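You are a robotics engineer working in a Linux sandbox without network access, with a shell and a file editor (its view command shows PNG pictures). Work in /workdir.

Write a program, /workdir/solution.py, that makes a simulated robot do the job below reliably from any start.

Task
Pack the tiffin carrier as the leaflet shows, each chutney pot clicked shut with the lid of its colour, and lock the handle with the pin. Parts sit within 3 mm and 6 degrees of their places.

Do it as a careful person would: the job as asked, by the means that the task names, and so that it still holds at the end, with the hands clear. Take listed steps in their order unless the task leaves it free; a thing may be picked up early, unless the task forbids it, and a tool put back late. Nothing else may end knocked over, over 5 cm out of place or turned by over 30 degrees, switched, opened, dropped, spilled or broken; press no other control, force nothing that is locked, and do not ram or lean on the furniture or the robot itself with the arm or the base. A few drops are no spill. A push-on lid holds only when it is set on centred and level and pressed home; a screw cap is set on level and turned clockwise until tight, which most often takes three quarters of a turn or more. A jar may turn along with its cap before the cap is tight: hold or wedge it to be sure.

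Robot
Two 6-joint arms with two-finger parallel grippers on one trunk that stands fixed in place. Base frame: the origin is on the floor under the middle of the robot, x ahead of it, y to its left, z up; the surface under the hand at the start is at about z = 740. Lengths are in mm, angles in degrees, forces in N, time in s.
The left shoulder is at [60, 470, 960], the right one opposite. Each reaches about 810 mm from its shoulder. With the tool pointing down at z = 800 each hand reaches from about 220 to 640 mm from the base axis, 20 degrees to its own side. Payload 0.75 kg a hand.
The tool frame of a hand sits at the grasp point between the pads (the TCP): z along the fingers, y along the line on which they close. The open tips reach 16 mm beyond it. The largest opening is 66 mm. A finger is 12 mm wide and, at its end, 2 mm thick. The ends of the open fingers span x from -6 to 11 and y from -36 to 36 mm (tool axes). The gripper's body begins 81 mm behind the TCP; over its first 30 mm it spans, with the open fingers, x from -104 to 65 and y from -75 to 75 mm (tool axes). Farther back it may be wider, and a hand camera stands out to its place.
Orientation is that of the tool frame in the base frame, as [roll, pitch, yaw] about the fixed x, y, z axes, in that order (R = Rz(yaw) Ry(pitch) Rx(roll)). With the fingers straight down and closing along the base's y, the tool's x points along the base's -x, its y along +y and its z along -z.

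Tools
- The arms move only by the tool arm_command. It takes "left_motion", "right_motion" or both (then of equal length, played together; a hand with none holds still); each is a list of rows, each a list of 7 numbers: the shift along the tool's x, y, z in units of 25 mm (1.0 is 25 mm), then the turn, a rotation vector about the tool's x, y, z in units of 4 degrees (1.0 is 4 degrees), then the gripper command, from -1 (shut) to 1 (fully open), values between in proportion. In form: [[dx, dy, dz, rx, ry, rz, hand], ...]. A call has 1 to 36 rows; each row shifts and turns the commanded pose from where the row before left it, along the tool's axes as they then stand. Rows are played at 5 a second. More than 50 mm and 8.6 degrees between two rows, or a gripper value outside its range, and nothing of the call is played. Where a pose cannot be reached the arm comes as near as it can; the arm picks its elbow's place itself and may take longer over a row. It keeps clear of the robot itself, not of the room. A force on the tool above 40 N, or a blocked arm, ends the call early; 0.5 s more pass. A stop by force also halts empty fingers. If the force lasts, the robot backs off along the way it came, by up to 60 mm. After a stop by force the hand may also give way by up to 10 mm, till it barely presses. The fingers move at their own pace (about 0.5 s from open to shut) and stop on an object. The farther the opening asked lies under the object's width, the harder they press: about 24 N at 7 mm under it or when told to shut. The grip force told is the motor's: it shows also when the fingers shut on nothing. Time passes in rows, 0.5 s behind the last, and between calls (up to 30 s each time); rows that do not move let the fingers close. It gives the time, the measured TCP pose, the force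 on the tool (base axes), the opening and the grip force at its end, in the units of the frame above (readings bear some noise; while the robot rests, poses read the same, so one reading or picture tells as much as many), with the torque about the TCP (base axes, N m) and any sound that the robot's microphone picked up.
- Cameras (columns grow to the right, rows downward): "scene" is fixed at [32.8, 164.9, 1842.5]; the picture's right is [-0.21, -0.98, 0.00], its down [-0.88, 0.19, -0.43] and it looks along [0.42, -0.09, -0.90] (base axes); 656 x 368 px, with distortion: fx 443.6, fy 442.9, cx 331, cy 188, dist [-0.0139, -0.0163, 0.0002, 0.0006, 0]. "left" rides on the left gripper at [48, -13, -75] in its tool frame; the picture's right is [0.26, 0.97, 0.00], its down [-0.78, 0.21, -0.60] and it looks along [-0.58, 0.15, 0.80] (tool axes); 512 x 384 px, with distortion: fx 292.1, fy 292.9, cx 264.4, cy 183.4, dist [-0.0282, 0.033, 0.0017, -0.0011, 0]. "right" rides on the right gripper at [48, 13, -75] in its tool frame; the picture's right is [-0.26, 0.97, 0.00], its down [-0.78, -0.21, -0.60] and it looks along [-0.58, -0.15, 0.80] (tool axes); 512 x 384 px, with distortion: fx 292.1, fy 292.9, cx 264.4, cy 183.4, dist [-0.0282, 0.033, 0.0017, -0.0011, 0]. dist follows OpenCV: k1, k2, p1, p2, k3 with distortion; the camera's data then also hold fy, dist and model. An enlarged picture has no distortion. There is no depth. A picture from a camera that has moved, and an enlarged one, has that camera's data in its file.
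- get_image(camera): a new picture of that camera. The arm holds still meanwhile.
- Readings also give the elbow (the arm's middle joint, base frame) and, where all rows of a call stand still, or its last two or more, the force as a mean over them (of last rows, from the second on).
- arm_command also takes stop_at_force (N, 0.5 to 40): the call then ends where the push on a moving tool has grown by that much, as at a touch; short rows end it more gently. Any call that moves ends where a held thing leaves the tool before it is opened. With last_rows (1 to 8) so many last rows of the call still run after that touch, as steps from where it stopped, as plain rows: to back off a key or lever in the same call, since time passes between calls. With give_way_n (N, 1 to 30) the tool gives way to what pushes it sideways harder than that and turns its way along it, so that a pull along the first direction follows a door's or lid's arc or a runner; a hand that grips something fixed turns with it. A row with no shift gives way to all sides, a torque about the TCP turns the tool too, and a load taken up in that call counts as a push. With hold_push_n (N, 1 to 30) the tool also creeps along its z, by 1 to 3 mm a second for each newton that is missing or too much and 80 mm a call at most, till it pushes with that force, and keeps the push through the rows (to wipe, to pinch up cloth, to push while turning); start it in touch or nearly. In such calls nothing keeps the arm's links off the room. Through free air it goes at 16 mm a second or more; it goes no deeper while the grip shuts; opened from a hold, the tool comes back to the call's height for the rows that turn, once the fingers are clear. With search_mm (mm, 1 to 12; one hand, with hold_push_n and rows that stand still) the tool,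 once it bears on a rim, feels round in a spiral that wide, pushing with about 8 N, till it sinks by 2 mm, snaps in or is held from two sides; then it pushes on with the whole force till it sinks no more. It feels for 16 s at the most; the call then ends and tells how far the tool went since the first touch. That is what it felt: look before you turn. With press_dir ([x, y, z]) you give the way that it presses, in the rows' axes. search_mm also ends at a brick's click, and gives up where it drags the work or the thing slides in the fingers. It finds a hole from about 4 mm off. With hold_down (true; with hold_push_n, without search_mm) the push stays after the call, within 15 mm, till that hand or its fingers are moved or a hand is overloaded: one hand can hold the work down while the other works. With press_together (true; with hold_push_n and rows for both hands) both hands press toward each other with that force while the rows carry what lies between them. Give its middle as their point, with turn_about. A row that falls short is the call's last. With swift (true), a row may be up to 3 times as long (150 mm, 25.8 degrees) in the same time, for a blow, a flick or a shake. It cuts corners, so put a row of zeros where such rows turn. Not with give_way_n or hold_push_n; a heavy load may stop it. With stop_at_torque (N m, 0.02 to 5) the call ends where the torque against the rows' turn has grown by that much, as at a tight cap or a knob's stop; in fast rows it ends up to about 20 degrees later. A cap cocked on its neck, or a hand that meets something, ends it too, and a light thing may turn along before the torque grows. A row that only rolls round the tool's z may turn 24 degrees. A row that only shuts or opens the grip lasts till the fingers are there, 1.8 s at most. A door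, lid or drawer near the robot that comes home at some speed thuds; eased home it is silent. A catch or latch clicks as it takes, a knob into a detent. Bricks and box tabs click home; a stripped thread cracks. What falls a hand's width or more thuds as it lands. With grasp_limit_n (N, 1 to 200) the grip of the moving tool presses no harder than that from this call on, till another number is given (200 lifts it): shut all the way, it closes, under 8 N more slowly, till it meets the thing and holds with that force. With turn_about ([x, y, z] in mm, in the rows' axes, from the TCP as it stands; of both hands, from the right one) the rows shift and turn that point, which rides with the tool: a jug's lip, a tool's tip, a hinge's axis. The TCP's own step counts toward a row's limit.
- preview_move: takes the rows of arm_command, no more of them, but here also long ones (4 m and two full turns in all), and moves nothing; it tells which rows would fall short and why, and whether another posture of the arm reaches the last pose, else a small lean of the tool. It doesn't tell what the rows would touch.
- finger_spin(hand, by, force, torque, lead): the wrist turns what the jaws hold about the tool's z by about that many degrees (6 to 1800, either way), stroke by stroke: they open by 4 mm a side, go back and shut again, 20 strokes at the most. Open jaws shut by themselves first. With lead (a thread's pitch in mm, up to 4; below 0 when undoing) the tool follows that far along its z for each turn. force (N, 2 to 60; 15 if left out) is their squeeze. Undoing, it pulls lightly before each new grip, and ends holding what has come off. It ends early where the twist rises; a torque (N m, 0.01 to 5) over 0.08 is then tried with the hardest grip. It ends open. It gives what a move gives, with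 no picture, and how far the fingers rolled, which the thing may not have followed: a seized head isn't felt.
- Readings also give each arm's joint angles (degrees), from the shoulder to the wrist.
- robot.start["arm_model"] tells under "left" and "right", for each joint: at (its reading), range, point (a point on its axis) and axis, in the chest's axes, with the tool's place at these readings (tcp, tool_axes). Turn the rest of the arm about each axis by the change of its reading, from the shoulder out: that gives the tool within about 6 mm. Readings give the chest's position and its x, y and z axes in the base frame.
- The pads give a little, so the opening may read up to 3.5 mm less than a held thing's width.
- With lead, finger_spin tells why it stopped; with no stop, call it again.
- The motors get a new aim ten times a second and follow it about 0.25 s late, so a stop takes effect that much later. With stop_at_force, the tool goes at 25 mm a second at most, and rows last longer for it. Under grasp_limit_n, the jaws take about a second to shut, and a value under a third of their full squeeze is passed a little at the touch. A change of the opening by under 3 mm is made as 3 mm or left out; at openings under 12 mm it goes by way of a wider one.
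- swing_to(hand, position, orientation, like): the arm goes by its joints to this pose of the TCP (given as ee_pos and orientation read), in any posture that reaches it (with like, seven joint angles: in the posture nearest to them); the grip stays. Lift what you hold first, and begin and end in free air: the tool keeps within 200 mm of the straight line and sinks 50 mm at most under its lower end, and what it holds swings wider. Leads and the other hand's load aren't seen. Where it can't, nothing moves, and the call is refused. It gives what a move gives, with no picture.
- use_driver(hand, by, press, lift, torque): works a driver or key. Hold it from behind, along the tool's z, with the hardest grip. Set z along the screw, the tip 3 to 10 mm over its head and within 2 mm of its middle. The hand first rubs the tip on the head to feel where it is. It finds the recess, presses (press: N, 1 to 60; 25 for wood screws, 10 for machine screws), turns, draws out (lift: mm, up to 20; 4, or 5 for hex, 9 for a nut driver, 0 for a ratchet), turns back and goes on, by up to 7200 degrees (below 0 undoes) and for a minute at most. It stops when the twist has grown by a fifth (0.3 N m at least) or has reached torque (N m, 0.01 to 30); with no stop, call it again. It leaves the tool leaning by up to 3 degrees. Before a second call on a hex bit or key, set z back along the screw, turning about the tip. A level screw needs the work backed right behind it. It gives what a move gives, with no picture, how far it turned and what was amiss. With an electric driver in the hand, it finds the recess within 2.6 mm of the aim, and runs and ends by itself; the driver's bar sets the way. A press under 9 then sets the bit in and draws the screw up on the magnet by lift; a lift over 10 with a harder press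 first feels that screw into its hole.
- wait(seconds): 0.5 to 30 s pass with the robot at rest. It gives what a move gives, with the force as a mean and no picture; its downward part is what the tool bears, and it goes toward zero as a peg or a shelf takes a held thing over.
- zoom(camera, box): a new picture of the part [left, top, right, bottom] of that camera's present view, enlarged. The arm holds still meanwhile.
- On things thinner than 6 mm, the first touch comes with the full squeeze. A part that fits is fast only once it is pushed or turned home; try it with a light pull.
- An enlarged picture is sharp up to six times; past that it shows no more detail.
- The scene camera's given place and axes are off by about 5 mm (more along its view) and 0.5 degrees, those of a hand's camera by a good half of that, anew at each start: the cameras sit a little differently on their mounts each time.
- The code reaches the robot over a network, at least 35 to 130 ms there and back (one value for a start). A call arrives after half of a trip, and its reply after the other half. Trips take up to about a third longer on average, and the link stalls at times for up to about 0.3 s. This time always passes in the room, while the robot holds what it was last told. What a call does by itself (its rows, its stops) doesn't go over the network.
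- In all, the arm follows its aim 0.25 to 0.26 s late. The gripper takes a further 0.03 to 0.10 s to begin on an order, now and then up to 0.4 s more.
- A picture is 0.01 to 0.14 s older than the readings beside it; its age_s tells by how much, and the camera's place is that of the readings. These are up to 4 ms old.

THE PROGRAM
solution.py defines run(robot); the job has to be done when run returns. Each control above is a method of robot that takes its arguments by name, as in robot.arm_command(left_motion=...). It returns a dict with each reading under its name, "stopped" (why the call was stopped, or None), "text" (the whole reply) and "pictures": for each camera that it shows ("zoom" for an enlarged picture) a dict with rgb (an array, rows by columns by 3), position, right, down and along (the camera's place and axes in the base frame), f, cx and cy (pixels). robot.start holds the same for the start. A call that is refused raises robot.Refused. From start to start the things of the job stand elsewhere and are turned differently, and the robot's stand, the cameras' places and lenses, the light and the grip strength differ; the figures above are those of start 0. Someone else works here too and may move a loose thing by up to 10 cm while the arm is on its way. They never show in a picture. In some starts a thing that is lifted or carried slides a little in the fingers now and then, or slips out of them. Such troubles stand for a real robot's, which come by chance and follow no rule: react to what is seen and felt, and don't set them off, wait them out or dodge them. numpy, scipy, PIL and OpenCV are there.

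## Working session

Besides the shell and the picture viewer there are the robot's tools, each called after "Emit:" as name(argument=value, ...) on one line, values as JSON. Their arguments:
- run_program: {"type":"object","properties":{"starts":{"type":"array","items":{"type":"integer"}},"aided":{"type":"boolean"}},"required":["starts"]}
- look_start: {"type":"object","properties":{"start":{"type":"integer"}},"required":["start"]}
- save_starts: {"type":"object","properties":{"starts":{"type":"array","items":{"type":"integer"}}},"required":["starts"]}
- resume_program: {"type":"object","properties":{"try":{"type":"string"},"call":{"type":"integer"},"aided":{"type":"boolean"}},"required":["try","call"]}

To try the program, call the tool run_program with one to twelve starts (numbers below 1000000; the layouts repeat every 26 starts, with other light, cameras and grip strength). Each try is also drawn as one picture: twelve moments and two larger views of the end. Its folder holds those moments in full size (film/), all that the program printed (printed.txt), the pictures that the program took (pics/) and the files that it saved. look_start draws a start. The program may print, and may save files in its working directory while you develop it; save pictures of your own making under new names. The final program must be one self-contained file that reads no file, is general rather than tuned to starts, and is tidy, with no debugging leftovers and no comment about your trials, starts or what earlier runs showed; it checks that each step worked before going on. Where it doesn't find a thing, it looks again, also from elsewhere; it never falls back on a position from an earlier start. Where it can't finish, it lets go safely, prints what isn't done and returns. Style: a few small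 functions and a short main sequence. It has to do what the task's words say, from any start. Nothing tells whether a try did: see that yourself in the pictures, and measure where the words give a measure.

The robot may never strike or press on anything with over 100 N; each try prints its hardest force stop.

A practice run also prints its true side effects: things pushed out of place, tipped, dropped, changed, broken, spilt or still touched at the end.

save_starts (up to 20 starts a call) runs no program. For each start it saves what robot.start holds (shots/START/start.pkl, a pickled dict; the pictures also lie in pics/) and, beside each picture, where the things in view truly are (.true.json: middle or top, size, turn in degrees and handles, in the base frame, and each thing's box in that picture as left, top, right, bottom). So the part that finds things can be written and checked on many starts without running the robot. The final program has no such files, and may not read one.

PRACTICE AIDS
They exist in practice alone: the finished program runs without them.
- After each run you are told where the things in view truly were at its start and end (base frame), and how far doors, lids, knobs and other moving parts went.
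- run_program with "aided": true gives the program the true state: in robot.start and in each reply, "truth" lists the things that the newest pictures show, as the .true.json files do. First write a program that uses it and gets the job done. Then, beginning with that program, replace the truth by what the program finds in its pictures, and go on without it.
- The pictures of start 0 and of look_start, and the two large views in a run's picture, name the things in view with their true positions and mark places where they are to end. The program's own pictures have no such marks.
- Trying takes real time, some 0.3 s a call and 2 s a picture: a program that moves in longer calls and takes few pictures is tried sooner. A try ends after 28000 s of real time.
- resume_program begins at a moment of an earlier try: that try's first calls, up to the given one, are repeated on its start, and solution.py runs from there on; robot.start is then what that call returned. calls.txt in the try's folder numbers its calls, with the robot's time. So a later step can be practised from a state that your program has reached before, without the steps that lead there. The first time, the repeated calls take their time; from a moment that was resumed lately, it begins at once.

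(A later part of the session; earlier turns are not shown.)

```bash
cd /workdir; cat src/c_view.py src/d_shapes.py src/e_fit.py
```

```text
# ---------------------------------------------------------------- pictures

WOOD = np.array([0.29, 0.38])


def finger_corners(opening):
    """The corners of each finger's hull, in the tool's frame."""
    rings = [(16.5, -4.5, 8.5, 0, 2), (-29, -22, 23, 4, 22), (-47, -28, 28, 7, 27), (-57, -22, 22, 8, 27)]
    return [np.array([[x, side * (opening / 2 + y), z] for z, x0, x1, y0, y1 in rings for x in (x0, x1) for y in (y0, y1)])
            for side in (1, -1)]


class View:
    """A picture of a hand camera, with the arm's readings at that moment."""

    def __init__(self, arm, picture):
        self.arm, self.q, self.rgb = arm, arm.q.copy(), picture["rgb"]
        self.f, self.centre = picture["f"], np.array([picture["cx"], picture["cy"]])
        self.smooth = cv2.GaussianBlur(self.rgb.astype(np.float32), (0, 0), 0.7) * arm.tint
        self.clear = np.ones(self.rgb.shape[:2], np.float32)
        self.place()
        for corners in finger_corners(arm.opening):
            self.cover(carry(arm.tool(), corners), 1.5)

    def place(self):
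        """Works out where the camera was, by the arm's present calibration."""
        self.pose = self.arm.tool(self.q) @ self.arm.lens()
        self.eye, self.focal = self.pose[:3, 3], self.f * (1 + self.arm.calibration[17])

    def project(self, points):
        P = (points - self.eye) @ self.pose[:3, :3]
        return self.centre + self.focal * P[..., :2] / np.maximum(P[..., 2:], 3.0)

    def pixel(self, point):
        """The size of a pixel at this point."""
        return max((point - self.eye) @ self.pose[:3, 2], 3.0) / self.focal

    def shadow(self, points, margin):
        """1 in the part of the picture that a convex body takes up, 0 elsewhere."""
        pad = margin * np.vstack([np.eye(3), -np.eye(3)])
        hull = cv2.convexHull(self.project((points[:, None] + pad).reshape(-1, 3)).astype(np.int32))
        return cv2.fillConvexPoly(np.zeros_like(self.clear), hull, 1.0)

    def cover(self, points, margin):
        self.clear = self.clear * (1 - self.shadow(points, margin))

    def through(self, points):
        """The view through an opening with these corners."""
        view = copy.copy(self)
        view.clear = self.clear * self.shadow(points, 0.0)
        return view

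    def sample(self, uv):
        """Colours at these pixels, and whether each is in the picture and not hidden."""
        flat = uv.reshape(-1, uv.shape[-2], 2).astype(np.float32)
        colours, clear = (cv2.remap(image, flat, None, cv2.INTER_LINEAR) for image in (self.smooth, self.clear))
        return colours.reshape(uv.shape[:-1] + (3,)), clear.reshape(uv.shape[:-1]) > 0.99


def balance_colours(arm, views):
    """Takes the colour cast out of this arm's pictures, by the hue of the wooden table."""
    hues = -np.diff(np.log(np.vstack([view.smooth[::6, ::6].reshape(-1, 3) for view in views]) + 4))
    red, blue = np.median(hues[hues.sum(1) > 0.4], axis=0) - WOOD
    for colours in [arm.tint] + [view.smooth for view in views]:
        colours *= np.exp([-red, 0, blue])


def match_features(views):
    """Pairs of like features in two views: both views' numbers and both normalised image points."""
    sift = cv2.SIFT_create(900, contrastThreshold=0.015, enable_precise_upscale=True)
    found, pairs = [], []
    for view in views:
        mask = cv2.erode(view.clear, np.ones((15, 15))).astype(np.uint8)
        keys, marks = sift.detectAndCompute(cv2.cvtColor(view.rgb, cv2.COLOR_RGB2GRAY), mask)
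        if len(keys) > 5:
            rays = (np.array([key.pt for key in keys]) - view.centre) / view.f
            found.append((views.index(view), rays, np.sqrt(marks / marks.sum(1, keepdims=True))))
    for (i, rays_i, marks_i), (j, rays_j, marks_j) in itertools.combinations(found, 2):
        cost = 1 - marks_i @ marks_j.T
        best, two = cost.argmin(1), np.partition(cost, 1, axis=1)
        good = (two[:, 0] < 0.55 * two[:, 1]) & (cost.argmin(0)[best] == np.arange(len(best)))
        if good.sum() >= 5:
            pairs.append(np.column_stack([np.tile([i, j], (good.sum(), 1)), rays_i[good], rays_j[best[good]]]))
    return np.vstack(pairs)


def feature_rays(views, pairs):
    """For both ends of each pair: the camera's rotation, its place and the ray to the feature."""
    poses, zooms = np.array([view.pose for view in views]), np.array([view.focal / view.f for view in views])
    for end in (0, 1):
        k = pairs[:, end].astype(int)
        rays = np.column_stack([pairs[:, 2 + 2 * end:4 + 2 * end] / zooms[k, None], np.ones(len(k))])
        yield poses[k, :3, :3], poses[k, :3, 3], np.einsum("nij,nj->ni", poses[k, :3, :3], rays)


def epipolar_misses(views, pairs):
    """By how many pixels the two rays of each pair miss each other."""
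    (Ra, pa, a), (Rb, pb, b) = feature_rays(views, pairs)
    na, nb = np.cross(pb - pa, a), np.cross(pb - pa, b)
    slopes = np.hstack([np.einsum("nji,nj->ni", Rb, na)[:, :2], np.einsum("nji,nj->ni", Ra, nb)[:, :2]])
    return views[0].f * np.sum(na * b, 1) / np.linalg.norm(slopes, axis=1)


def calibrate(arms, views, misses, scales, more=()):
    """Fits both arms' calibrations, and more unknowns of these sigmas, so that misses(unknowns) vanish."""
    def residuals(x):
        for arm, c in zip(arms, x[:36].reshape(2, 18)):
            arm.calibration = c.copy()
        for view in views:
            view.place()
        return misses(x[36:])

    start = np.concatenate([arm.calibration for arm in arms] + [np.zeros(len(more))])
    x = solve(residuals, start, np.r_[Arm.SIGMA, Arm.SIGMA, more], scales)
    residuals(x)
    return x[36:]


# ---------------------------------------------------------------- the parts' shapes

def disc(radius, z, n=72, x=0.0):
    a = np.arange(n) * 2 * np.pi / n
    return np.column_stack([x + radius * np.cos(a), radius * np.sin(a), np.full(n, float(z))])


def can(radius, z0, z1, n=48):
    return np.vstack([disc(radius, z0, n), disc(radius, z1, n)])


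def rod(radius, x0, x1, z=0.0, n=32):
    return can(radius, x0, x1, n)[:, [2, 0, 1]] + Z * z


def box(xs, ys, zs):
    return np.array(list(itertools.product(xs, ys, zs)), float)


def ball(radius, n=400):
    z, a = np.linspace(-1, 1, n), np.arange(n) * np.pi * (3 - 5 ** 0.5)
    return radius * np.column_stack([np.sqrt(1 - z * z) * np.cos(a), np.sqrt(1 - z * z) * np.sin(a), z])


def span(low, high, step=4.0):
    return np.linspace(low, high, int((high - low) / step) + 2)


def beads(radius, *points):
    """Spheres as rows of x, y, z and radius; bodies to keep clear of are made of them."""
    points = np.vstack(points)
    return np.column_stack([points, np.full(len(points), float(radius))])


def carry_beads(T, body):
    return np.column_stack([carry(T, body[:, :3]), body[:, 3]])


def likeness(colours, cue):
    """From 0 to 1: how much these colours look like a part with this cue, and not like the table."""
    logs = np.log(colours + 4)
    a, b = logs[..., 0] - logs[..., 1], logs[..., 1] - logs[..., 2]
    ramp = lambda v, low, high: np.clip((v - low) / (high - low), 0, 1)
    if cue == "green":
        return ramp(-a, 0.05, 0.3) * ramp(b, -0.02, 0.1)
    if cue == "red":
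        return ramp(1.3 * a - b, 0.15, 0.55)
    if cue == "food":
        return ramp(b - 1.3 * a, 0.08, 0.3) * ramp(a, -0.15, -0.05)
    if cue == "warm":
        return ramp(a + b, 0.35, 0.85)
    if cue == "black":
        return ramp(-logs[..., 0], -5.0, -4.3) * ramp(-a - b, -0.6, -0.3)
    if cue == "vivid":
        return ramp(abs(1.3 * a - b), 0.18, 0.32)
    if cue == "paper":
        return ramp(logs[..., 1], 4.6, 4.9) * ramp(-a - b, -0.6, -0.3)
    return ramp(-a - b, -0.6, -0.15)


PLAIN = {"steel": "any", "food": "warm"}


class Shape:
    """A rigid part as convex pieces, each with the colour cue of its outline ("any": just an edge).

    The first piece's cue and its middle height serve to find the part. body is what a hand must keep clear
    of, rest the height of its origin above the table, period the turn after which it looks the same (0: it
    is round), freedom the sigma of its pose as it lies about, and slack how far its outline may stray.
    """

    def __init__(self, name, pieces, body=(), rest=0.0, period=0, freedom=(8, 8, 5, 0, 0, 0), slack=0.15, rough=None):
        self.name, self.pieces, self.rest, self.period, self.rough = name, pieces, rest, period, rough or self
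        self.body, self.freedom, self.slack = np.vstack([np.zeros((0, 4)), *body]), np.array(freedom, float), slack
        self.corners = np.vstack([points for points, _ in pieces])
        self.middle = (self.corners.min(0) + self.corners.max(0)) / 2
        self.hull = np.vstack([self.corners, self.corners[self.corners[:, 2] < 100] * [1, 1, 0]])
        self.size = float(np.linalg.norm(self.corners - self.middle, axis=1).max())
        self.small = self.size < 45

    def mapped(self, M, **traits):
        """The shape as it is after this turn or squash."""
        return Shape(self.name, [(carry(M, points), cue) for points, cue in self.pieces], slack=self.slack, **traits)

    def plain(self):
        """The shape as it is seen against steel: food shows by any warm hue, and steel by its edges alone."""
        pieces = [(points, PLAIN.get(cue, cue)) for points, cue in self.pieces]
        plain = Shape(self.name, pieces, (), self.rest, self.period, self.freedom, self.slack)
        return plain if self.pieces[0][1] in PLAIN else self


RIM, RIM_HEIGHT, TIN_FLOOR, SEAT, PITCH = 61.5, 48.4, 4.0, 6.0, 42.0
LANE, WELL, QUARTER, CAP_HEIGHT, HANDLE_HEIGHT = 31.5, 38.1, 25.0, 20.0, 151.0
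POST, POST_TOP, HOLE_HEIGHT = 67.5, 174.3, 159.5
TURNING = (8, 8, 3, 0, 0, 6)

TIN = Shape("tin", [(disc(RIM, RIM_HEIGHT, 96), "steel")]
            + [(box([62 * sx, 75 * sx], [8.5 * sy, 11 * sy], [44]), "steel") for sx in (1, -1) for sy in (1, -1)],
            [beads(1, *(disc(RIM - 1, z, 96) for z in span(12, 47, 8))), beads(3, box([-72, -66, 66, 72], [-9, 9], [37]))],
            period=180, freedom=TURNING)
RIM_TOP = [(disc(60.85, RIM_HEIGHT, 128), 1.7)] + [
    (box(span(64 * sx, 73 * sx, 2 * sx), [9.75 * sy], [41.1]), 2.4) for sx in (1, -1) for sy in (1, -1)]
ANY_TIN = Shape("tin", RIM_TOP, period=180, freedom=TURNING, rough=TIN)
INSIDES = [
    Shape("ribbed tin", [(box(span(-46, 46, 3), [y], [17.3]), 2.4) for y in (-15.5, 15.5)],
          [beads(1, box(span(-48, 48), [-15.5, 15.5], [16.3]))]),
    Shape("three-well tin", [(disc(18.1, 12.6, 36, x), 1.8) for x in (-WELL, 0, WELL)],
          [beads(1, *(disc(18, 11.6, 24, x) for x in (-WELL, 0, WELL)))]),
    Shape("quartered tin", [(box(span(-55, 55, 3), [0], [26.5]), 2.4), (box([0], span(-55, 55, 3), [26.5]), 2.4)],
          [beads(1, box(span(-58, 58), [0], [18, 25.5]), box([0], span(-58, 58), [18, 25.5]))])]
TINS = [Shape(inside.name, RIM_TOP + inside.pieces, [TIN.body, inside.body], period=180, freedom=TURNING, rough=TIN)
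        for inside in INSIDES]

BASE = Shape("base", [(disc(72, 6, 96), "steel")])
BASE_ASLANT = Shape("base", [(disc(72, 8.8, 96), "steel")])
POSTS = Shape("uprights", [(np.vstack([box([s * (POST - 1.25), s * (POST + 1.25)], [-7, 7], [130, 166.3]),
                                       box([s * (POST - 1), s * (POST + 1)], [-2.4, 2.4], [POST_TOP])]), "any") for s in (1, -1)])
HOLES = Shape("holes", POSTS.pieces + [(rod(4.3, s * POST - 1.25, s * POST - 1.2, HOLE_HEIGHT), "any") for s in (1, -1)])
CARRIER = Shape("carrier", BASE.pieces + POSTS.pieces,
                [beads(5, disc(67, 6, 64)), beads(1.3, box([-POST, POST], [-5.7, 0, 5.7], span(10, POST_TOP - 1)))],
                period=180, freedom=TURNING)
LID = Shape("tiffin lid", [(disc(62, 9, 96), "steel"), (can(17.6, 9.8, 19), "black")],
            [beads(3, *(disc(r, 6, 64) for r in (25, 42, 59)), disc(14.5, 16, 16))], freedom=(8, 8, 3, 0, 0, 0))
KNOB = Shape("knob", LID.pieces[1:])
HANDLE = Shape("handle", [(box([-78, 78], [-14, 14], [0, 2.5]), "steel"),
                          (np.vstack([rod(9, -33.5, 33.5, 44), rod(7.5, -35, 35, 44)]), "black")],
               [beads(2, box(span(-76, 76), [-12, 0, 12], [1])), beads(3, box([-46, 46], [-8, 8], span(4, 44))),
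                beads(9, box(span(-36, 36), [0], [44]))], period=180, freedom=TURNING)
CLOSED = Shape("closed carrier", [(disc(62, -10, 96), "steel")] + HANDLE.plain().pieces, period=180, freedom=TURNING)
PIN = Shape("pin", [(rod(3, -78, 77), "steel"), (np.vstack([rod(9, -100.5, -81.5), rod(7.5, -102, -80)]), "black")],
            [beads(3, box(span(-78, 77), [0], [0])), beads(9, box(span(-95, -87), [0], [0]))],
            rest=9, period=360, freedom=TURNING)
TIP = Shape("tip", [(np.vstack([rod(3, 62, 77), rod(1.6, 79, 80)]), "steel")], slack=0.05)
ON_STAND = {HANDLE: 20.0, PIN: 24.2}
FALLEN = {HANDLE: [shift(Z * z) for z in (0, 10, 20)] + [shift(Z * z) @ turn(X * 90) for z in (13, 23, 33)],
          PIN: [shift(Z * z) for z in (6, 15, 24)]}
STAND = beads(2, box(span(-90, 90, 6), span(-22, 22, 6), [6]), box([-66, -60, -54, 54, 60, 66], span(-22, 22), [20]))

ROLL = Shape("cheela roll", [(rod(12.8, -34.5, 34.5), "food")],
             [beads(13, box(span(-22, 22), [0], [0])), beads(4, rod(9, -31, 31, n=10))],
             rest=12.6, period=180, freedom=(8, 8, 5, 0, 6, 8), slack=0.4)
LADDOO = Shape("laddoo", [(ball(17.0), "food")], [beads(17, np.zeros(3))], rest=16.3, slack=0.4)
POTS = {colour: Shape(colour + " pot", [(can(radius, 0.5, 26.7), colour)], [beads(3, can(13, 3, 24, 20), can(13, 10, 17, 20))])
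        for colour, radius in (("green", 15.6), ("red", 16.0))}
CAPS = {colour: Shape(colour + " lid", [(can(18.4, 0, 9.5), colour)], [beads(5, disc(13.4, 5, 16), disc(4, 5, 4))])
        for colour in ("green", "red")}

# ---------------------------------------------------------------- finding and fitting

def outline(view, points, T):
    """Points along a convex piece's outline in a view, with their pixels and outward normals."""
    uv = view.project(carry(T, points))
    k = cv2.convexHull(uv.astype(np.float32), returnPoints=False)[:, 0]
    k = np.r_[k, k[0]]
    sides = np.diff(uv[k], axis=0)
    run = np.r_[0, np.cumsum(np.linalg.norm(sides, axis=1))]
    n = int(np.clip(run[-1] / 4, 12, 100))
    at = (np.arange(n) + 0.5) * run[-1] / n
    P = np.column_stack([np.interp(at, run, points[k, axis]) for axis in range(3)])
    along = unit(sides[np.minimum(np.searchsorted(run, at, "right"), len(sides)) - 1])
    return P, view.project(carry(T, P)), np.column_stack([along[:, 1], -along[:, 0]])


def edge_profiles(view, points, cue, T, s, wide):
    """Across a convex piece's outline, at these offsets: how strong an edge is, and how like the piece's own."""
    P, uv, normal = outline(view, points, T)
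    at = lambda d: view.sample(uv[:, None] + normal[:, None] * (s + d)[:, None])
    (within, clear_within), (beyond, clear_beyond) = at(-wide), at(wide)
    if cue == "any":
        likely = np.linalg.norm(np.log(within + 20) - np.log(beyond + 20), axis=2) / 0.3
    else:
        likely = (likeness(within, cue) - likeness(beyond, cue)) / 0.7
    return P, uv, normal, np.linalg.norm(at(0.5)[0] - at(-0.5)[0], axis=2), likely * clear_within * clear_beyond


def ridge_profiles(view, points, width, T, s):
    """The same across a bright level strip of this width, such as the top of a steel rim."""
    ahead = unit(np.gradient(points, axis=0))
    uv, on, beside = (view.project(carry(T, points + d)) for d in (0, ahead, np.cross(Z, ahead) * width / 2))
    normal = unit(on - uv)[:, ::-1] * [1, -1]
    half = np.maximum(abs(np.sum((beside - uv) * normal, 1, keepdims=True)), 1.0)
    samples = [view.sample(uv[:, None] + normal[:, None] * (s + side * (half + d))[..., None]) for d in (-0.8, 0.8) for side in (1, -1)]
    white = np.log([np.minimum(colours[..., 1], colours[..., 2]) + 20 for colours, _ in samples])
    strength = np.sqrt(np.maximum(white[:2] - white[2:], 0).prod(0))
    return points, uv, normal, strength, strength / 0.1 * samples[2][1] * samples[3][1]


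def edge_marks(view, shape, T, reach, plain=True):
    """For each outline point in sight: the point, the edge's pixel, the normal, the edge's offset in mm
    and whether there is a likely edge within reach at all. Pieces without a colour cue count if plain."""
    mm = view.pixel(carry(T, shape.middle))
    far = max(reach / mm, 1.5)
    step = max(0.5, far / 24)
    s = np.arange(-round(far / step), round(far / step) + 1) * step
    marks = [np.zeros((0, 9))]
    for points, cue in [piece for piece in shape.pieces if plain or piece[1] != "any"]:
        if isinstance(cue, str):
            P, uv, normal, strength, likely = edge_profiles(view, points, cue, T, s, 1.5 if cue == "any" else max(2, 0.5 / mm))
        else:
            P, uv, normal, strength, likely = ridge_profiles(view, points, cue, T, s)
        likely = np.clip(likely, 0, 1)
        k = np.argmax((np.sqrt(strength) * likely * np.exp(-(s / far) ** 2))[:, 1:-1], 1) + 1
        rows = np.arange(len(k))
        low, peak, high = (strength[rows, k + d] for d in (-1, 0, 1))
        offset = s[k] + step * np.clip((low - high) / np.minimum(2 * (low - 2 * peak + high), -1e-3), -1, 1)
        found = likely[rows, k] > 0.3
        marks.append(np.column_stack([P, uv + normal * offset[:, None], normal, offset * mm, found])[view.sample(uv)[1]])
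    return np.vstack(marks)


def mark_misses(view, T, marks):
    """By how many pixels the outline at pose T misses these edge marks."""
    return np.sum((view.project(carry(T, marks[:, :3])) - marks[:, 3:5]) * marks[:, 5:7], axis=1)


def nudge(T, x, about):
    return about @ shift(x[:3]) @ turn(x[3:]) @ inv(about) @ T


def views_of(views, shape, T, most=8):
    """Those views that show this place best."""
    point = carry(T, shape.middle)
    seen = [view for view in views if view.sample(view.project(point[None]))[1][0]]
    return sorted(seen, key=lambda view: view.pixel(point) / unit(view.eye - point)[2] ** 2)[:most]


def support(views, shape, T):
    """The share of the outline in sight that has an edge right on it; 0 if too little is in sight."""
    hits = []
    for view in views:
        near = 2 * shape.slack + max(0.25, 0.7 * view.pixel(carry(T, shape.middle)))
        marks = edge_marks(view, shape, T, min(2.0, 2 * near), shape.pieces[0][1] == "any")
        hits += list(marks[:, 8] * (abs(marks[:, 7]) < near))
    return np.mean(hits) if len(hits) >= 15 else 0.0


def fit(views, shape, T, sigma=None, about=None, reach=8.0):
    """The pose near T at which the shape's outline lies on the pictures' edges, and its support.

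    sigma tells how free the pose is along and about the axes of the frame about (by default the part's own).
    """
    sigma = shape.freedom if sigma is None else np.array(sigma, float)
    about = T if about is None else about
    x = np.zeros(6)
    for reach in np.geomspace(reach, 1.0, 6) if views else ():
        now = nudge(T, x, about)
        seen = [(view, view.pixel(carry(now, shape.middle)), edge_marks(view, shape, now, reach, reach <= 2.2)) for view in views]
        seen = [(view, mm, marks[marks[:, 8] > 0]) for view, mm, marks in seen]

        def misses(x):
            moved = nudge(T, x, about)
            return np.concatenate([mark_misses(view, moved, marks) * mm / np.hypot(shape.slack, 0.4 * mm)
                                   for view, mm, marks in seen])

        x = solve(misses, x, sigma, [1.5 * reach] * 2, trust=0.3 * reach)
    return nudge(T, x, about), support(views, shape, nudge(T, x, about))


def plan_view(views, cue, xs, ys, z, steep=8, doubt=1e-3):
    """The mean likeness of each point of a level grid over the views, the steep ones counting most."""
    grid = np.dstack([*np.meshgrid(xs, ys, indexing="ij"), np.full((len(xs), len(ys)), z)]).astype(np.float32)
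    total, weight = np.zeros((2,) + grid.shape[:2], np.float32)
    for view in views:
        colours, clear = view.sample(view.project(grid))
        w = clear * unit(view.eye - grid)[..., 2] ** steep
        total += w * likeness(colours, cue)
        weight += w
    return total / np.maximum(weight, doubt)


def stencil(shape, yaw, step):
    """A filter that answers to the shape's outline from above: plus just inside it, minus just outside."""
    cue, half = shape.pieces[0][1], int((np.linalg.norm(shape.corners[:, :2], axis=1).max() + 8) / step)
    cover = np.zeros((16 * half + 8,) * 2, np.uint8)
    for points, _ in shape.pieces:
        if abs(points[:, 2].mean() - shape.pieces[0][0][:, 2].mean()) < 15:
            flat = carry(turn(Z * yaw), points)[:, 1::-1] * 8 / step + 8 * half + 4
            cv2.fillConvexPoly(cover, cv2.convexHull(flat.astype(np.int32)), 255)
    cover = cv2.resize(cover.astype(np.float32), (2 * half + 1,) * 2, interpolation=cv2.INTER_AREA)
    kernel = cv2.GaussianBlur(cover, (0, 0), 1.0 / step) - cv2.GaussianBlur(cover, (0, 0), 4.0 / step)
    return 2 * kernel / abs(kernel).sum()


def find(views, shape, low, high, count, z=None):
    """Up to count fitted poses of the shape between these corners of the table, each with its support."""
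    step, z, fine, shape = 2.0, TABLE + ON_STAND.get(shape, shape.rest) if z is None else z, shape, shape.rough
    xs, ys = (np.arange(a - shape.size, b + shape.size, step) for a, b in zip(low, high))
    image = plan_view(views, shape.pieces[0][1], xs, ys, z + shape.pieces[0][0][:, 2].mean())
    best, yaws = np.zeros((2,) + image.shape, np.float32)
    for yaw in np.arange(0, max(shape.period, 1), 150 / shape.size):
        answer = cv2.filter2D(image, -1, stencil(shape, yaw, step), borderType=cv2.BORDER_REPLICATE)
        yaws[answer > best], best = yaw, np.maximum(best, answer)
    found = []
    for _ in range(count):
        i, j = np.unravel_index(best.argmax(), best.shape)
        T = upright([xs[i], ys[j], z], yaws[i, j])
        for model in dict.fromkeys([shape, fine]):
            T, share = fit(views_of(views, shape, T), model, T, reach=6.0)
        found.append((T, share))
        cv2.circle(best, (int(j), int(i)), int(0.8 * shape.size / step), 0.0, -1)
    return sorted(found, key=lambda pair: -pair[1])
```

```bash
cd /workdir; cat src/f_world.py src/g_plan.py
```

```text
# ---------------------------------------------------------------- the table and what is on it

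SURVEY = [(-50, 25, 50, -10, 110, -100), (-10, 15, 95, -60, 90, -60), (-65, 10, 80, 10, 90, -50), (-65, 5, 90, 15, 85, -15),
          (-65, 10, 90, 50, 80, 50), (-65, 5, 105, 65, 45, 100), (-65, -5, 100, 35, 45, 115), (-55, 35, 55, 40, 95, 140),
          (-55, 35, 45, 50, 90, 135), (15, 25, 65, 15, 105, 130), (25, 0, 100, -5, 65, 100), (45, -20, 115, -15, 105, 65),
          (45, -10, 125, -55, 85, -20), (25, -10, 120, -60, 65, -30), (40, -5, 115, -60, 75, -80), (25, 25, 70, -55, 70, -110)]
PARK = (20, -35, 120, 0, 90, 0)
AREA = (220, -480), (800, 720)
LEAFLET_SLOPE = 1.75
PLATFORM = beads(10, box(span(130, 208, 13), span(-640, 640, 13), [826]))
KIT = [CARRIER, *TINS, LID, HANDLE, PIN, *[LADDOO] * 4, *[ROLL] * 3, *[POTS["green"]] * 2, POTS["red"], *[CAPS["green"]] * 2, CAPS["red"]]


class Thing:
    """A part of the kit. Its pose is None while it is not found."""

    def __init__(self, shape):
        self.shape, self.name, self.pose, self.home = shape, shape.name, None, None
        self.packed, self.troubles, self.corrections = shape is CARRIER, 0, 0

    def body(self):
        return carry_beads(self.pose, self.shape.body)


class World:
    """Both arms, the parts of the kit, and everything else as spheres to keep clear of."""

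    def __init__(self, robot):
        self.arms = self.packer, self.helper = Arm(robot, "left"), Arm(robot, "right")
        self.things = [Thing(shape) for shape in KIT]
        self.carrier, self.clutter, self.ground = self.things[0], PLATFORM, np.zeros((0, 3))
        self.swerves = itertools.cycle([0, 0, 5, 5, -5, -5])

    def of(self, shape):
        return [thing for thing in self.things if thing.shape is shape]

    def obstacles(self, *but):
        return np.vstack([self.clutter] + [thing.body() for thing in self.things if thing not in but and thing.pose is not None])

    def taken(self):
        return [carry(thing.pose, thing.shape.middle) for thing in self.things if thing.pose is not None]

    def stack(self):
        """The carrier and all that lies in it."""
        held = [arm.load for arm in self.arms]
        return [thing for thing in self.things if thing.pose is not None and thing not in held and inside(self, thing.pose)]

    def top(self):
        """The uppermost of the carrier, the tins in it, their lid and, once it is in place, the handle."""
        return [thing for thing in self.stack() if thing in self.things[:5] or (thing.shape is HANDLE and thing.packed)][-1]

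    def move_stack(self, thing, pose):
        """Moves the carrier and all that lies in it, so that this one of them is at this pose."""
        change = pose @ inv(thing.pose)
        for other in self.stack():
            other.pose = change @ other.pose


def inside(world, pose, radius=70):
    return np.linalg.norm((pose - world.carrier.pose)[:2, 3]) < radius


def convincing(shape, share):
    return share > (0.55 if shape.pieces[0][1] in ("green", "red", "food", "warm") else 0.4)


def candidates(views, shape, count, taken, area=AREA, z=None):
    """Up to count convincing poses of the shape that are not where another thing is."""
    poses = []
    for T, share in find(views, shape, *area, 2 * count + 4, z):
        middle, knobs = carry(T, shape.middle), [piece for piece in shape.pieces if piece[1] == "black"]
        if knobs and support(views_of(views, shape, T), Shape("knob", knobs, slack=0.4), T) < 0.25:
            continue
        if convincing(shape, share) and all(np.linalg.norm((middle - other)[:2]) > 22 for other in taken):
            poses.append(T)
            taken = taken + [middle]
    return poses[:count]


def turn_to_posts(views, T):
    """The pose of a carrier whose base is at T, turned so that its uprights match the pictures."""
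    views = views_of(views, POSTS, T, 6)
    T = max((upright(T[:3, 3], yaw) for yaw in np.arange(0, 180, 1.0)), key=lambda T: support(views, POSTS, T))
    return fit(views, CARRIER, T, reach=2.0)[0]


def identify(world, views):
    """Gives every thing without a pose one from these views, if it can be found."""
    if world.carrier.pose is None:
        for T in candidates(views, BASE, 1, world.taken()):
            world.carrier.pose = turn_to_posts(views, T)
    tins = [(thing, inside) for thing, inside in zip(world.things[1:], INSIDES) if thing.pose is None]
    poses = candidates(views, ANY_TIN, len(tins), world.taken()) if tins else []
    fits = [[fit(views_of(views, TIN, T), thing.shape, T, reach=4.0)[0] for T in poses] for thing, _ in tins]
    match = [support(views_of(views, TIN, T), inside, T) for (_, inside), row in zip(tins, fits) for T in row]
    for i, j in zip(*linear_sum_assignment(-np.reshape(match, (len(tins), len(poses))))):
        tins[i][0].pose = fits[i][j]
    for shape in dict.fromkeys(KIT[4:]):
        missing = [thing for thing in world.of(shape) if thing.pose is None]
        for thing, T in zip(missing, candidates(views, shape, len(missing), world.taken()) if missing else []):
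            thing.pose = T


def find_fallen(views, shape):
    """The pose of the handle or the pin, which may have dropped off its stand or toppled, or None."""
    options = []
    for lie in FALLEN[shape]:
        lying = shape.mapped(lie, period=360, freedom=(8, 8, 6, 8, 5, 8))
        options += [T @ lie for T in candidates(views, lying, 3, [])]
    merits = [min(support(views_of(views, shape, T), Shape("piece", [piece], slack=0.3), T) for piece in shape.pieces) for T in options]
    return options[np.argmax(merits)] if max(merits, default=0) > 0.5 else None


def refine(world, views, pairs):
    """Fits the calibration and all poses together to the features and the outlines, with the table level."""
    things = [thing for thing in world.things if thing.pose is not None]
    flat = [thing.shape in (CARRIER, LID, *TINS) for thing in things]
    sigma = np.array([thing.shape.freedom for thing in things])
    sigma[flat, 2] = 0.4
    for _ in range(2):
        seen = [[(view, marks[marks[:, 8] > 0]) for view in views_of(views, thing.shape, thing.pose, 12)
                 for marks in [edge_marks(view, thing.shape, thing.pose, 2.0)]] for thing in things]
        for thing in itertools.compress(things, flat):
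            thing.pose[2, 3] = TABLE
        poses = lambda x: [nudge(thing.pose, d, thing.pose) for thing, d in zip(things, x.reshape(-1, 6))]

        def misses(x):
            return np.concatenate([epipolar_misses(views, pairs)] + [
                mark_misses(view, T, marks) * 0.25 / (thing.shape.slack + 0.2)
                for thing, T, sights in zip(things, poses(x), seen) for view, marks in sights])

        for thing, T in zip(things, poses(calibrate(world.arms, views, misses, [2.0, 0.7, 0.5], sigma.ravel()))):
            thing.pose = T


def map_clutter(world, views):
    """Maps the bare table, and the heights of what is not of the kit: leaflets, the board, tall coloured things."""
    xs, ys = (np.arange(a - 80, b + 80, 6.0) for a, b in zip(*AREA))
    for view, thing in itertools.product(views, world.things):
        if thing.pose is not None:
            view.cover(carry(thing.pose, thing.shape.hull), 3.0)
    covered = plan_view(views, "steel", xs, ys, TABLE + 4) > 0.7
    paper = ndimage.binary_closing(covered & (plan_view(views, "paper", xs, ys, TABLE, 3) > 0.25), np.ones((5, 3)))
    paper = ndimage.binary_opening(paper & (xs > world.carrier.pose[0, 3])[:, None], np.ones((15, 5)))
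    depth = np.cumsum(np.cumsum(paper, 0) > 0, 0) * 6.0
    heights = np.maximum(covered * 8.0, np.where(depth < 190, np.minimum(depth * LEAFLET_SLOPE, 280), 0))
    for z in range(50, 120, 10):
        tall = ndimage.binary_opening(plan_view(views, "vivid", xs, ys, TABLE + z, 1, 2.0) > 0.6, np.ones((3, 3)))
        heights[tall & (heights < z)] = z
    zs = np.arange(4, 280, 8.0)
    full = heights[..., None] > zs
    skin = full & ~ndimage.binary_erosion(full, border_value=1)
    skin[..., 0] &= ~ndimage.binary_erosion(full[..., 0], iterations=2, border_value=1)
    stands = [carry_beads(upright([*thing.pose[:2, 3], TABLE], yaw_of(thing.pose)), STAND)
              for thing in world.of(HANDLE) + world.of(PIN) if thing.pose is not None]
    world.clutter = np.vstack([beads(4, box(xs, ys, TABLE + zs)[skin.ravel()]), *stands, PLATFORM])
    world.clutter[world.clutter[:, 2] > TABLE + 25, 3] = 9
    table = ndimage.binary_erosion(np.mean(plan_view(views, "warm", xs, ys, TABLE) > 0.3, axis=1) > 0.15, iterations=2)
    bare = (heights == 0) & table[:, None] & (ys > AREA[0][1]) & (ys < AREA[1][1])
    world.ground = box(xs, ys, [TABLE])[ndimage.binary_erosion(bare, iterations=4).ravel()]

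# ---------------------------------------------------------------- planning grips and ways

class Solid:
    """A convex body, held as planes that bound it."""

    def __init__(self, corners):
        self.corners, self.middle, self.half = corners, (corners.min(0) + corners.max(0)) / 2, np.ptp(corners, axis=0) / 2
        self.normals = np.vstack([np.unique(ConvexHull(corners).equations[:, :3].round(3), axis=0), ball(1, 70)])
        self.offsets = (corners @ self.normals.T).max(0)

    def gap(self, points, radii, enough):
        """The least gap to these spheres (their middles as three rows), or enough if it is more."""
        off = abs(points - self.middle[:, None]) - self.half[:, None]
        near = np.maximum(np.maximum(off[0], off[1]), off[2]) < enough + radii
        return ((self.normals @ points[:, near] - self.offsets[:, None]).max(0) - radii[near]).min(initial=enough)


FINGER = Solid(np.vstack([box(xs, ys, [z]) for z, xs, ys in [
    (16, (-4, 8), (0, 2)), (-29.5, (-22, 23), (2.5, 21)), (-47, (-27.5, 27.5), (3.5, 26)), (-74, (-19, 19), (4, 26))]]))
BODY = [Solid(corners) for corners in (
    box([-20, 20], [-75, 75], [-98, -74]), box([-31, 31], [-50, 50], [-99, -95]), box([-38, 16], [-17, 17], [-131, -98]),
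    np.vstack([box([x], [-21, 21], [z]) for x, z in [(-104, -96), (-114, -118), (-73, -136), (-38, -134), (-38, -115)]]),
    np.vstack([disc(27, -131, 12), can(42, -240, -185, 12)]))]
CAMERA = {side: Solid(np.vstack([ball(13, 30) + [53, -13 * side, -82], [[20, -5 * side, -98]]])) for side in (1, -1)}
DOWN = turn(Y * 180)


def room(arm, T, opening, obstacles, enough=12.0, load=None):
    """The least gap between the hand at T, with its load, and the obstacles or the table.

    The fingers may come closer than the rest, so their gaps count for more.
    """
    points, radii = T[:3, :3].T @ (obstacles[:, :3] - T[:3, 3]).T, obstacles[:, 3]
    folded = np.array([points[0], abs(points[1]) - opening / 2, points[2]])
    tips = carry(T, box([-4, 8], [-opening / 2 - 2, opening / 2 + 2], [16]))[:, 2].min() - TABLE
    gap = min(enough, 3 * tips, 2 + 1.5 * FINGER.gap(folded, radii, (enough - 2) / 1.5))
    for solid in BODY + [CAMERA[arm.side]] + ([load] if load else []):
        if gap > -3:
            gap = solid.gap(points, radii, min(gap, (solid.corners @ T[2, :3]).min() + T[2, 3] - TABLE))
    return gap


def around(obstacles, point, radius):
    """Those obstacles that a hand working at this point may meet."""
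    offsets = obstacles[:, :3] - point
    return obstacles[np.hypot(offsets[:, 0], offsets[:, 1]) < np.minimum(radius, 90 + 3 * (offsets[:, 2] + 10))]


class Grip:
    """A way to hold a part: the tool's pose in the part's frame, the width between the pads, the squeeze,
    the height from which the part is let go, and a cost for being awkward."""

    def __init__(self, contact, pad, lean, width, force, tilt=0.0, drop=0.0, cost=0.0, aside=0.0):
        self.pose = contact @ turn(X * tilt) @ turn(Y * -lean) @ DOWN @ shift([-2 - aside, 0, -pad])
        self.width, self.force, self.drop = width, force, drop
        self.cost = cost + 0.1 * ((lean + 5) / 25) ** 2 + 0.05 * (tilt / 25) ** 2 + 0.03 * drop


@functools.cache
def grips_of(shape, use="pack"):
    """The ways to hold a part: to pack it, to shift it on the table, or to slide it in the carrier."""
    leans = range(-45, 56, 5) if use == "shift" else range(-30, 46, 5)
    if shape in TINS:
        return [Grip(turn(Z * side) @ shift([0, RIM - 1, RIM_HEIGHT - 19]) @ turn(Z * flip), 16, lean, 2, 200,
                     cost=abs(lean) / 100 + abs(side) / 300)
                for side in (-16, 0, 16) for flip in (0, 180) for lean in range(-30, 31, 5)]
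    if shape is ROLL and use == "shift":
        return [Grip(shift(X * along), max(12, 8 + abs(tilt) / 5), lean, 25, 3, tilt, 1, abs(along) / 150)
                for along in (-20, -10, 0, 10, 20) for lean in leans[1::2] for tilt in range(-24, 25, 8)]
    if shape is LADDOO and use == "shift":
        return [Grip(np.eye(4), 12, lean, 33, 4.5, tilt, 1) for lean in leans for tilt in range(-20, 21, 10)]
    if shape is LADDOO and use == "slide":
        return [Grip(np.eye(4), 16.5, lean, 33, 4.5, tilt) for lean in leans for tilt in (-8, 0, 8)]
    if shape is ROLL:
        return [Grip(shift(X * along), 13.5, lean, 25, 3, tilt, 5 + abs(tilt) / 4 + more, abs(along) / 150)
                for along in range(-20, 21, 8) for lean in range(-24, 41, 8) for tilt in range(-24, 25, 6) for more in (0, 3, 6, 9)]
    if shape is LADDOO:
        return [Grip(np.eye(4), 13, lean, 33, 4.5, tilt, drop) for lean in leans for tilt in (-8, 0, 8) for drop in (1, 3, 5, 8)]
    if shape in POTS.values():
        return [Grip(shift(Z * z), 16, lean, 32, 10, cost=abs(z - 16) / 60) for lean in leans for z in (16, 20)]
    if shape in CAPS.values():
        return [Grip(shift(Z * (2.8 + abs(lean) / 25)), 16, lean, 36.5, 10, aside=np.clip(lean / 6, -3, 3)) for lean in leans]
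    if shape is LID:
        return [Grip(shift(Z * (12 + abs(lean) / 15)), 16, lean, 35, 200) for lean in leans]
    if shape is HANDLE and use == "shift":
        return [Grip(shift(Z * 44), 12, lean, 18, 200, tilt, 1) for lean in (-15, 0, 15) for tilt in range(-90, 91, 5)]
    if shape is HANDLE:
        return [Grip(shift(Z * 44), 10, lean, 18, 200, tilt) for lean in leans for tilt in range(-20, 21, 10)]
    return [Grip(shift(X * -91), 10, lean, 18, 200, cost=abs(lean - 15) / 40) for lean in range(-15, 56, 5)]


def alike(shape, pose):
    """The poses in which the part looks the same as in this one."""
    if shape is PIN:
        return [frame(pose[:3, 3], Z - pose[2, 0] * pose[:3, 0], pose[:3, 0]) @ turn(X * roll) for roll in sorted(range(-80, 81, 5), key=abs)]
    return [pose @ turn(Z * yaw) for yaw in range(0, 360, shape.period or 10)]


def ways_out(world, shape, pose):
    """Lists of shifts that lead a part from this pose out into free air."""
    if not inside(world, pose):
        return [[Z * z for z in (0, 15, 40)]]
    if shape is PIN:
        return [[-pose[:3, 0] * x for x in (0, 25, 80, 170)]]
    top = world.carrier.pose[2, 3] + POST_TOP + 12 + shape.rest * shape.small - pose[2, 3]
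    if not shape.small:
        return [[Z * z for z in (0, 15, (top + 15) / 2, top)]]
    across = world.carrier.pose[:3, 1] * -np.sign(world.carrier.pose[0, 1])
    return [[Z * z for z in (0, 15, 45)] + [Z * (45 + k * max(top - 45, 30)) + across * k * out for k in (0.3, 0.6, 1)]
            for out in (0, 60)]


def way_in(world, pose, grip, way_out):
    """The shifts by which the open hand comes to a part: along its fingers, or as the part leaves the carrier."""
    return way_out if inside(world, pose) else [-(pose @ grip.pose)[:3, 2] * z for z in (0, 20, 40, 60)]


def strain(q):
    """A cost for joints near their limits."""
    return (0.2 * np.exp((q[1] - 68) / 2) + 0.1 * np.exp((30 - q[2]) / 10) + 0.03 * (q[3] / 60) ** 2
            + 0.2 * np.exp((15 - q[4]) / 3) + 0.03 * (q[5] / 150) ** 2)


def rate(world, arm, thing, grip, pose, obstacles, picking, worst=2.5, spare=4.0):
    """The least risk of using this grip at one of the poses that are like this one, that pose, and the way out."""
    best = worst, None, None
    for P in alike(thing.shape, pose):
        T = shift(Z * (0 if picking else grip.drop)) @ P @ grip.pose
        q = arm.joints(T, spare)
        if q is None:
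            continue
        base = strain(q)
        gap, checks = grip.width + (9 if picking and not inside(world, P) else 4), []
        if picking and not inside(world, P):
            own = np.vstack([obstacles, carry_beads(P, thing.shape.body - [0, 0, 0, 4])])
            checks = list(zip(way_in(world, P, grip, None), [gap, gap, gap, WIDEST], [own] * 4))
        for way in ways_out(world, thing.shape, P):
            risk = base
            for offset, opening, near in checks + [(offset, gap, obstacles) for offset in way]:
                there = arm.joints(shift(offset) @ T, spare - 2)
                if there is None or abs(there - q).max() > 60:
                    break
                risk = max(risk, base + np.exp(-room(arm, shift(offset) @ T, opening, near) / 3) + 0.2 * np.exp((26 - there[2]) / 5))
                if risk >= best[0]:
                    break
            else:
                best = risk, P, way
    return best


class Plan:
    """The least risky of these grips for taking a thing at one pose and setting it down at another."""

    def __init__(self, world, arm, thing, source, target, grips=None, worst=4.0):
        near_source, near_target = (around(world.obstacles(thing), P[:3, 3], 250) for P in (source, target))
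        self.arm, self.risk, self.grip = arm, worst, None
        for grip in sorted(grips or grips_of(thing.shape), key=lambda grip: grip.cost):
            if grip.cost > self.risk - 0.05 or all(arm.joints(P @ grip.pose, 4.0) is None for P in alike(thing.shape, source)):
                continue
            risk, end, _ = rate(world, arm, thing, grip, target, near_target, False, min(2.5, self.risk - grip.cost))
            if end is not None:
                more, start, way = rate(world, arm, thing, grip, source, near_source, True, min(2.5, self.risk - grip.cost - risk))
                if start is not None:
                    self.risk, self.grip, self.source, self.way, self.target = grip.cost + risk + more, grip, start, way, target


def best_plan(world, thing, target, use="pack"):
    """The plan of the packing arm, or for the pin that of the arm which does it better."""
    arms = world.arms if thing.shape is PIN else [world.packer]
    return min((Plan(world, arm, thing, thing.pose, target, grips_of(thing.shape, use)) for arm in arms), key=lambda plan: plan.risk)


def good_grips(world, arm, thing, target):
    """Grips of all slants that serve well for setting a thing down at this pose, and the risk of the best."""
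    near, least, rated = around(world.obstacles(thing), target[:3, 3], 250), 2.5, {}
    for grip in sorted(grips_of(thing.shape), key=lambda grip: grip.cost):
        slant = tuple(np.round(4 * grip.pose[:2, 2]))
        worst = min(least + 0.6, rated.get(slant, [3.0])[0]) - grip.cost
        risk, end, _ = rate(world, arm, thing, grip, target, near, False, worst) if worst > 0.03 else (0, None, None)
        if end is not None:
            rated[slant], least = (risk + grip.cost, grip), min(least, risk + grip.cost)
    return [grip for risk, grip in rated.values() if risk < least + 0.6], least


def free_points(world, thing, arm):
    """Points of bare table with room for a thing, those first that lie best for this arm and the packing one."""
    gaps = cKDTree(world.obstacles(thing)[:, :2]).query(world.ground[:, :2])[0]
    far = np.max([np.linalg.norm((world.ground - one.shoulder)[:, :2], axis=1) for one in (arm, world.packer)], axis=0)
    merit = np.minimum(gaps, max(55, thing.shape.size + 15)) - 0.25 * np.maximum(far, 480) - 1e3 * (gaps < 28)
    while np.isfinite(merit).any():
        yield (point := world.ground[merit.argmax()])
        merit[np.linalg.norm(world.ground - point, axis=1) < 25] = -np.inf


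def free_spots(world, thing, arm, count):
    """Poses for a thing, clear of other things, at so many free points. A toppled handle is stood up nearly and let rock."""
    others, spots, shape = world.obstacles(thing), [], thing.shape
    tree, toppled = cKDTree(others[:, :2]), shape is HANDLE and thing.pose[2, 2] < 0.5
    for point in itertools.islice(free_points(world, thing, arm), count):
        for yaw in range(0, 360, 30) if toppled else range(0, max(shape.period, 1), 15):
            pose = upright(point + Z * (shape.rest + 4.5 * toppled), yaw) @ turn(X * 18 * toppled)
            body = carry_beads(pose, shape.body)
            if (tree.query(body[:, :2])[0] - body[:, 3]).min() > 10:
                spots.append(pose)
    return spots


def plan_for(world, thing, target):
    """The next move that brings a thing toward its target: straight there, or to a spot where it can be taken better."""
    packer, loose = world.packer, grips_of(thing.shape, "shift")
    grips, least = good_grips(world, packer, thing, target)
    best = best_plan(world, thing, target)
    if best.grip and (best.risk < least + 0.5 or not thing.shape.small):
        return best
    bound = best.risk - 0.4
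    for arm in world.arms if grips else ():
        if not Plan(world, arm, thing, thing.pose, thing.pose, loose).grip:
            continue
        spots = free_spots(world, thing, arm, 8)
        onward = [Plan(world, packer, thing, pose, target, grips).risk for pose in spots]
        if min(onward, default=0) > bound and arm is not packer:
            onward = [2.0 + Plan(world, packer, thing, pose, pose, loose[::3]).risk / 4 for pose in spots]
        for risk, pose in sorted(zip(onward, spots), key=lambda pair: pair[0])[:12 if thing.shape.small else None]:
            plan = Plan(world, arm, thing, thing.pose, pose, loose, min(4.0, 2 * (bound - risk)))
            if plan.grip:
                best, bound = plan, risk + plan.risk / 2 - 0.05
    return best


def nearer(world, arm):
    """A shift, of well under 5 cm, by which the tin in this hand can draw a far carrier better into reach."""
    others, middle, tool = world.obstacles(world.carrier, arm.load), world.carrier.pose[:3, 3], arm.tool()
    shifts = sorted(box(span(-42, 42, 6), span(-42, 42, 6), [0]), key=lambda d: (
        max(np.linalg.norm((middle + d - arm.shoulder)[:2]), 590) + 0.3 * np.linalg.norm(d)))
    free = lambda d: ((np.linalg.norm((others[:, :3] - middle - d)[:, :2], axis=1) - others[:, 3]).min() > 82
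                      and room(arm, shift(d) @ tool, 12, others) > 8)
    return next(d for d in shifts if np.linalg.norm(d) < 10 or (np.linalg.norm(d) < 42 and free(d)))


def burden(arm):
    """What the hand holds, as a solid in the tool's frame."""
    return Solid(carry(arm.hold, arm.load.shape.hull)) if arm.load else None


def vantage(world, arm, point, distance, slant=Z, ray=None):
    """Joint readings, near the present ones, from which the camera sees this point from about that side, or None.

    The point then lies just past the fingertips, or else on this ray from the camera, in the tool's axes;
    with a ray, only the steepness of the slant counts.
    """
    line, care = (arm.lens()[:3, :3] @ unit([0, -0.22, 1]), 1) if ray is None else (ray, 3 * Z)
    now, options = arm.tool(arm.wish), []
    for yaw, *lean in itertools.product(range(-180, 180, 30), range(-60, 61, 15), range(-60, 61, 15)):
        R = turn([*lean, 0]) @ turn(Z * (yaw + yaw_of(now))) @ turn(X * 180)
        T = shift(point - carry(R, arm.lens()[:3, 3] + distance * line)) @ R
        q = arm.joints(T, 3.0)
        if q is not None and T[0, 3] > 180:
            options.append((100 * np.linalg.norm(care * (carry(R, line) + unit(slant))) + 0.1 * np.linalg.norm(q - arm.wish), q))
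    obstacles, load = world.obstacles(arm.load), burden(arm)
    for _, q in sorted(options, key=lambda pair: pair[0])[:60]:
        if room(arm, arm.tool(q), WIDEST, obstacles, 24.0, load) > 22:
            return q
    return None if distance > 400 else vantage(world, arm, point, distance + 30, slant, ray)


def raised(arm, q, z):
    """The joint readings with the tool lifted to this height, and drawn in as far as that needs."""
    T = arm.tool(q)
    inward = unit((arm.shoulder - T[:3, 3]) * [1, 1, 0])
    lifted = (arm.joints(shift(Z * max(z - T[2, 3], 0) + inward * d) @ T) for d in range(0, 240, 20))
    return next((p for p in lifted if p is not None and abs(p - q).max() < 90), q)


def levelled(arm, q):
    """Joint readings near q at which the load is upright."""
    T = arm.tool(q)
    p = arm.joints(spun(T, np.degrees(np.cross((T @ arm.hold)[:3, 2], Z))))
    return q if p is None or abs(p - q).max() > 30 else p


def route(world, arm, goal):
    """Takes the hand to these joint readings by the lowest way that has room."""
    obstacles, load, best = world.obstacles(arm.load), burden(arm), (-np.inf, None)
    gap = lambda T: room(arm, T, arm.opening, around(obstacles, T[:3, 3] - Z * 70, 300), 30.0, load)
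    ends = [(T[:3, 3], gap(T)) for T in (arm.tool(arm.wish), arm.tool(goal))]
    for z in (0, 840, 890, 940, 990, 1040, 1090):
        stops = [arm.wish, raised(arm, arm.wish, z), raised(arm, goal, z), goal]
        path = [q for a, b in zip(stops, stops[1:]) for q in np.linspace(a, b, int(abs(a - b).max() / 2.5) + 2)[1:]]
        if arm.load and arm.load.shape in POTS.values():
            path = [levelled(arm, q) for q in path[:-1]] + [goal]
        poses = [arm.tool(q) for q in path]
        spare = min(gap(T) - min(28, *(g + 0.15 * np.linalg.norm(T[:3, 3] - p) for p, g in ends)) for T in poses)
        best = max(best, (spare, path), key=lambda pair: pair[0])
        if spare > -3:
            break
    arm.travel(*best[1])
```

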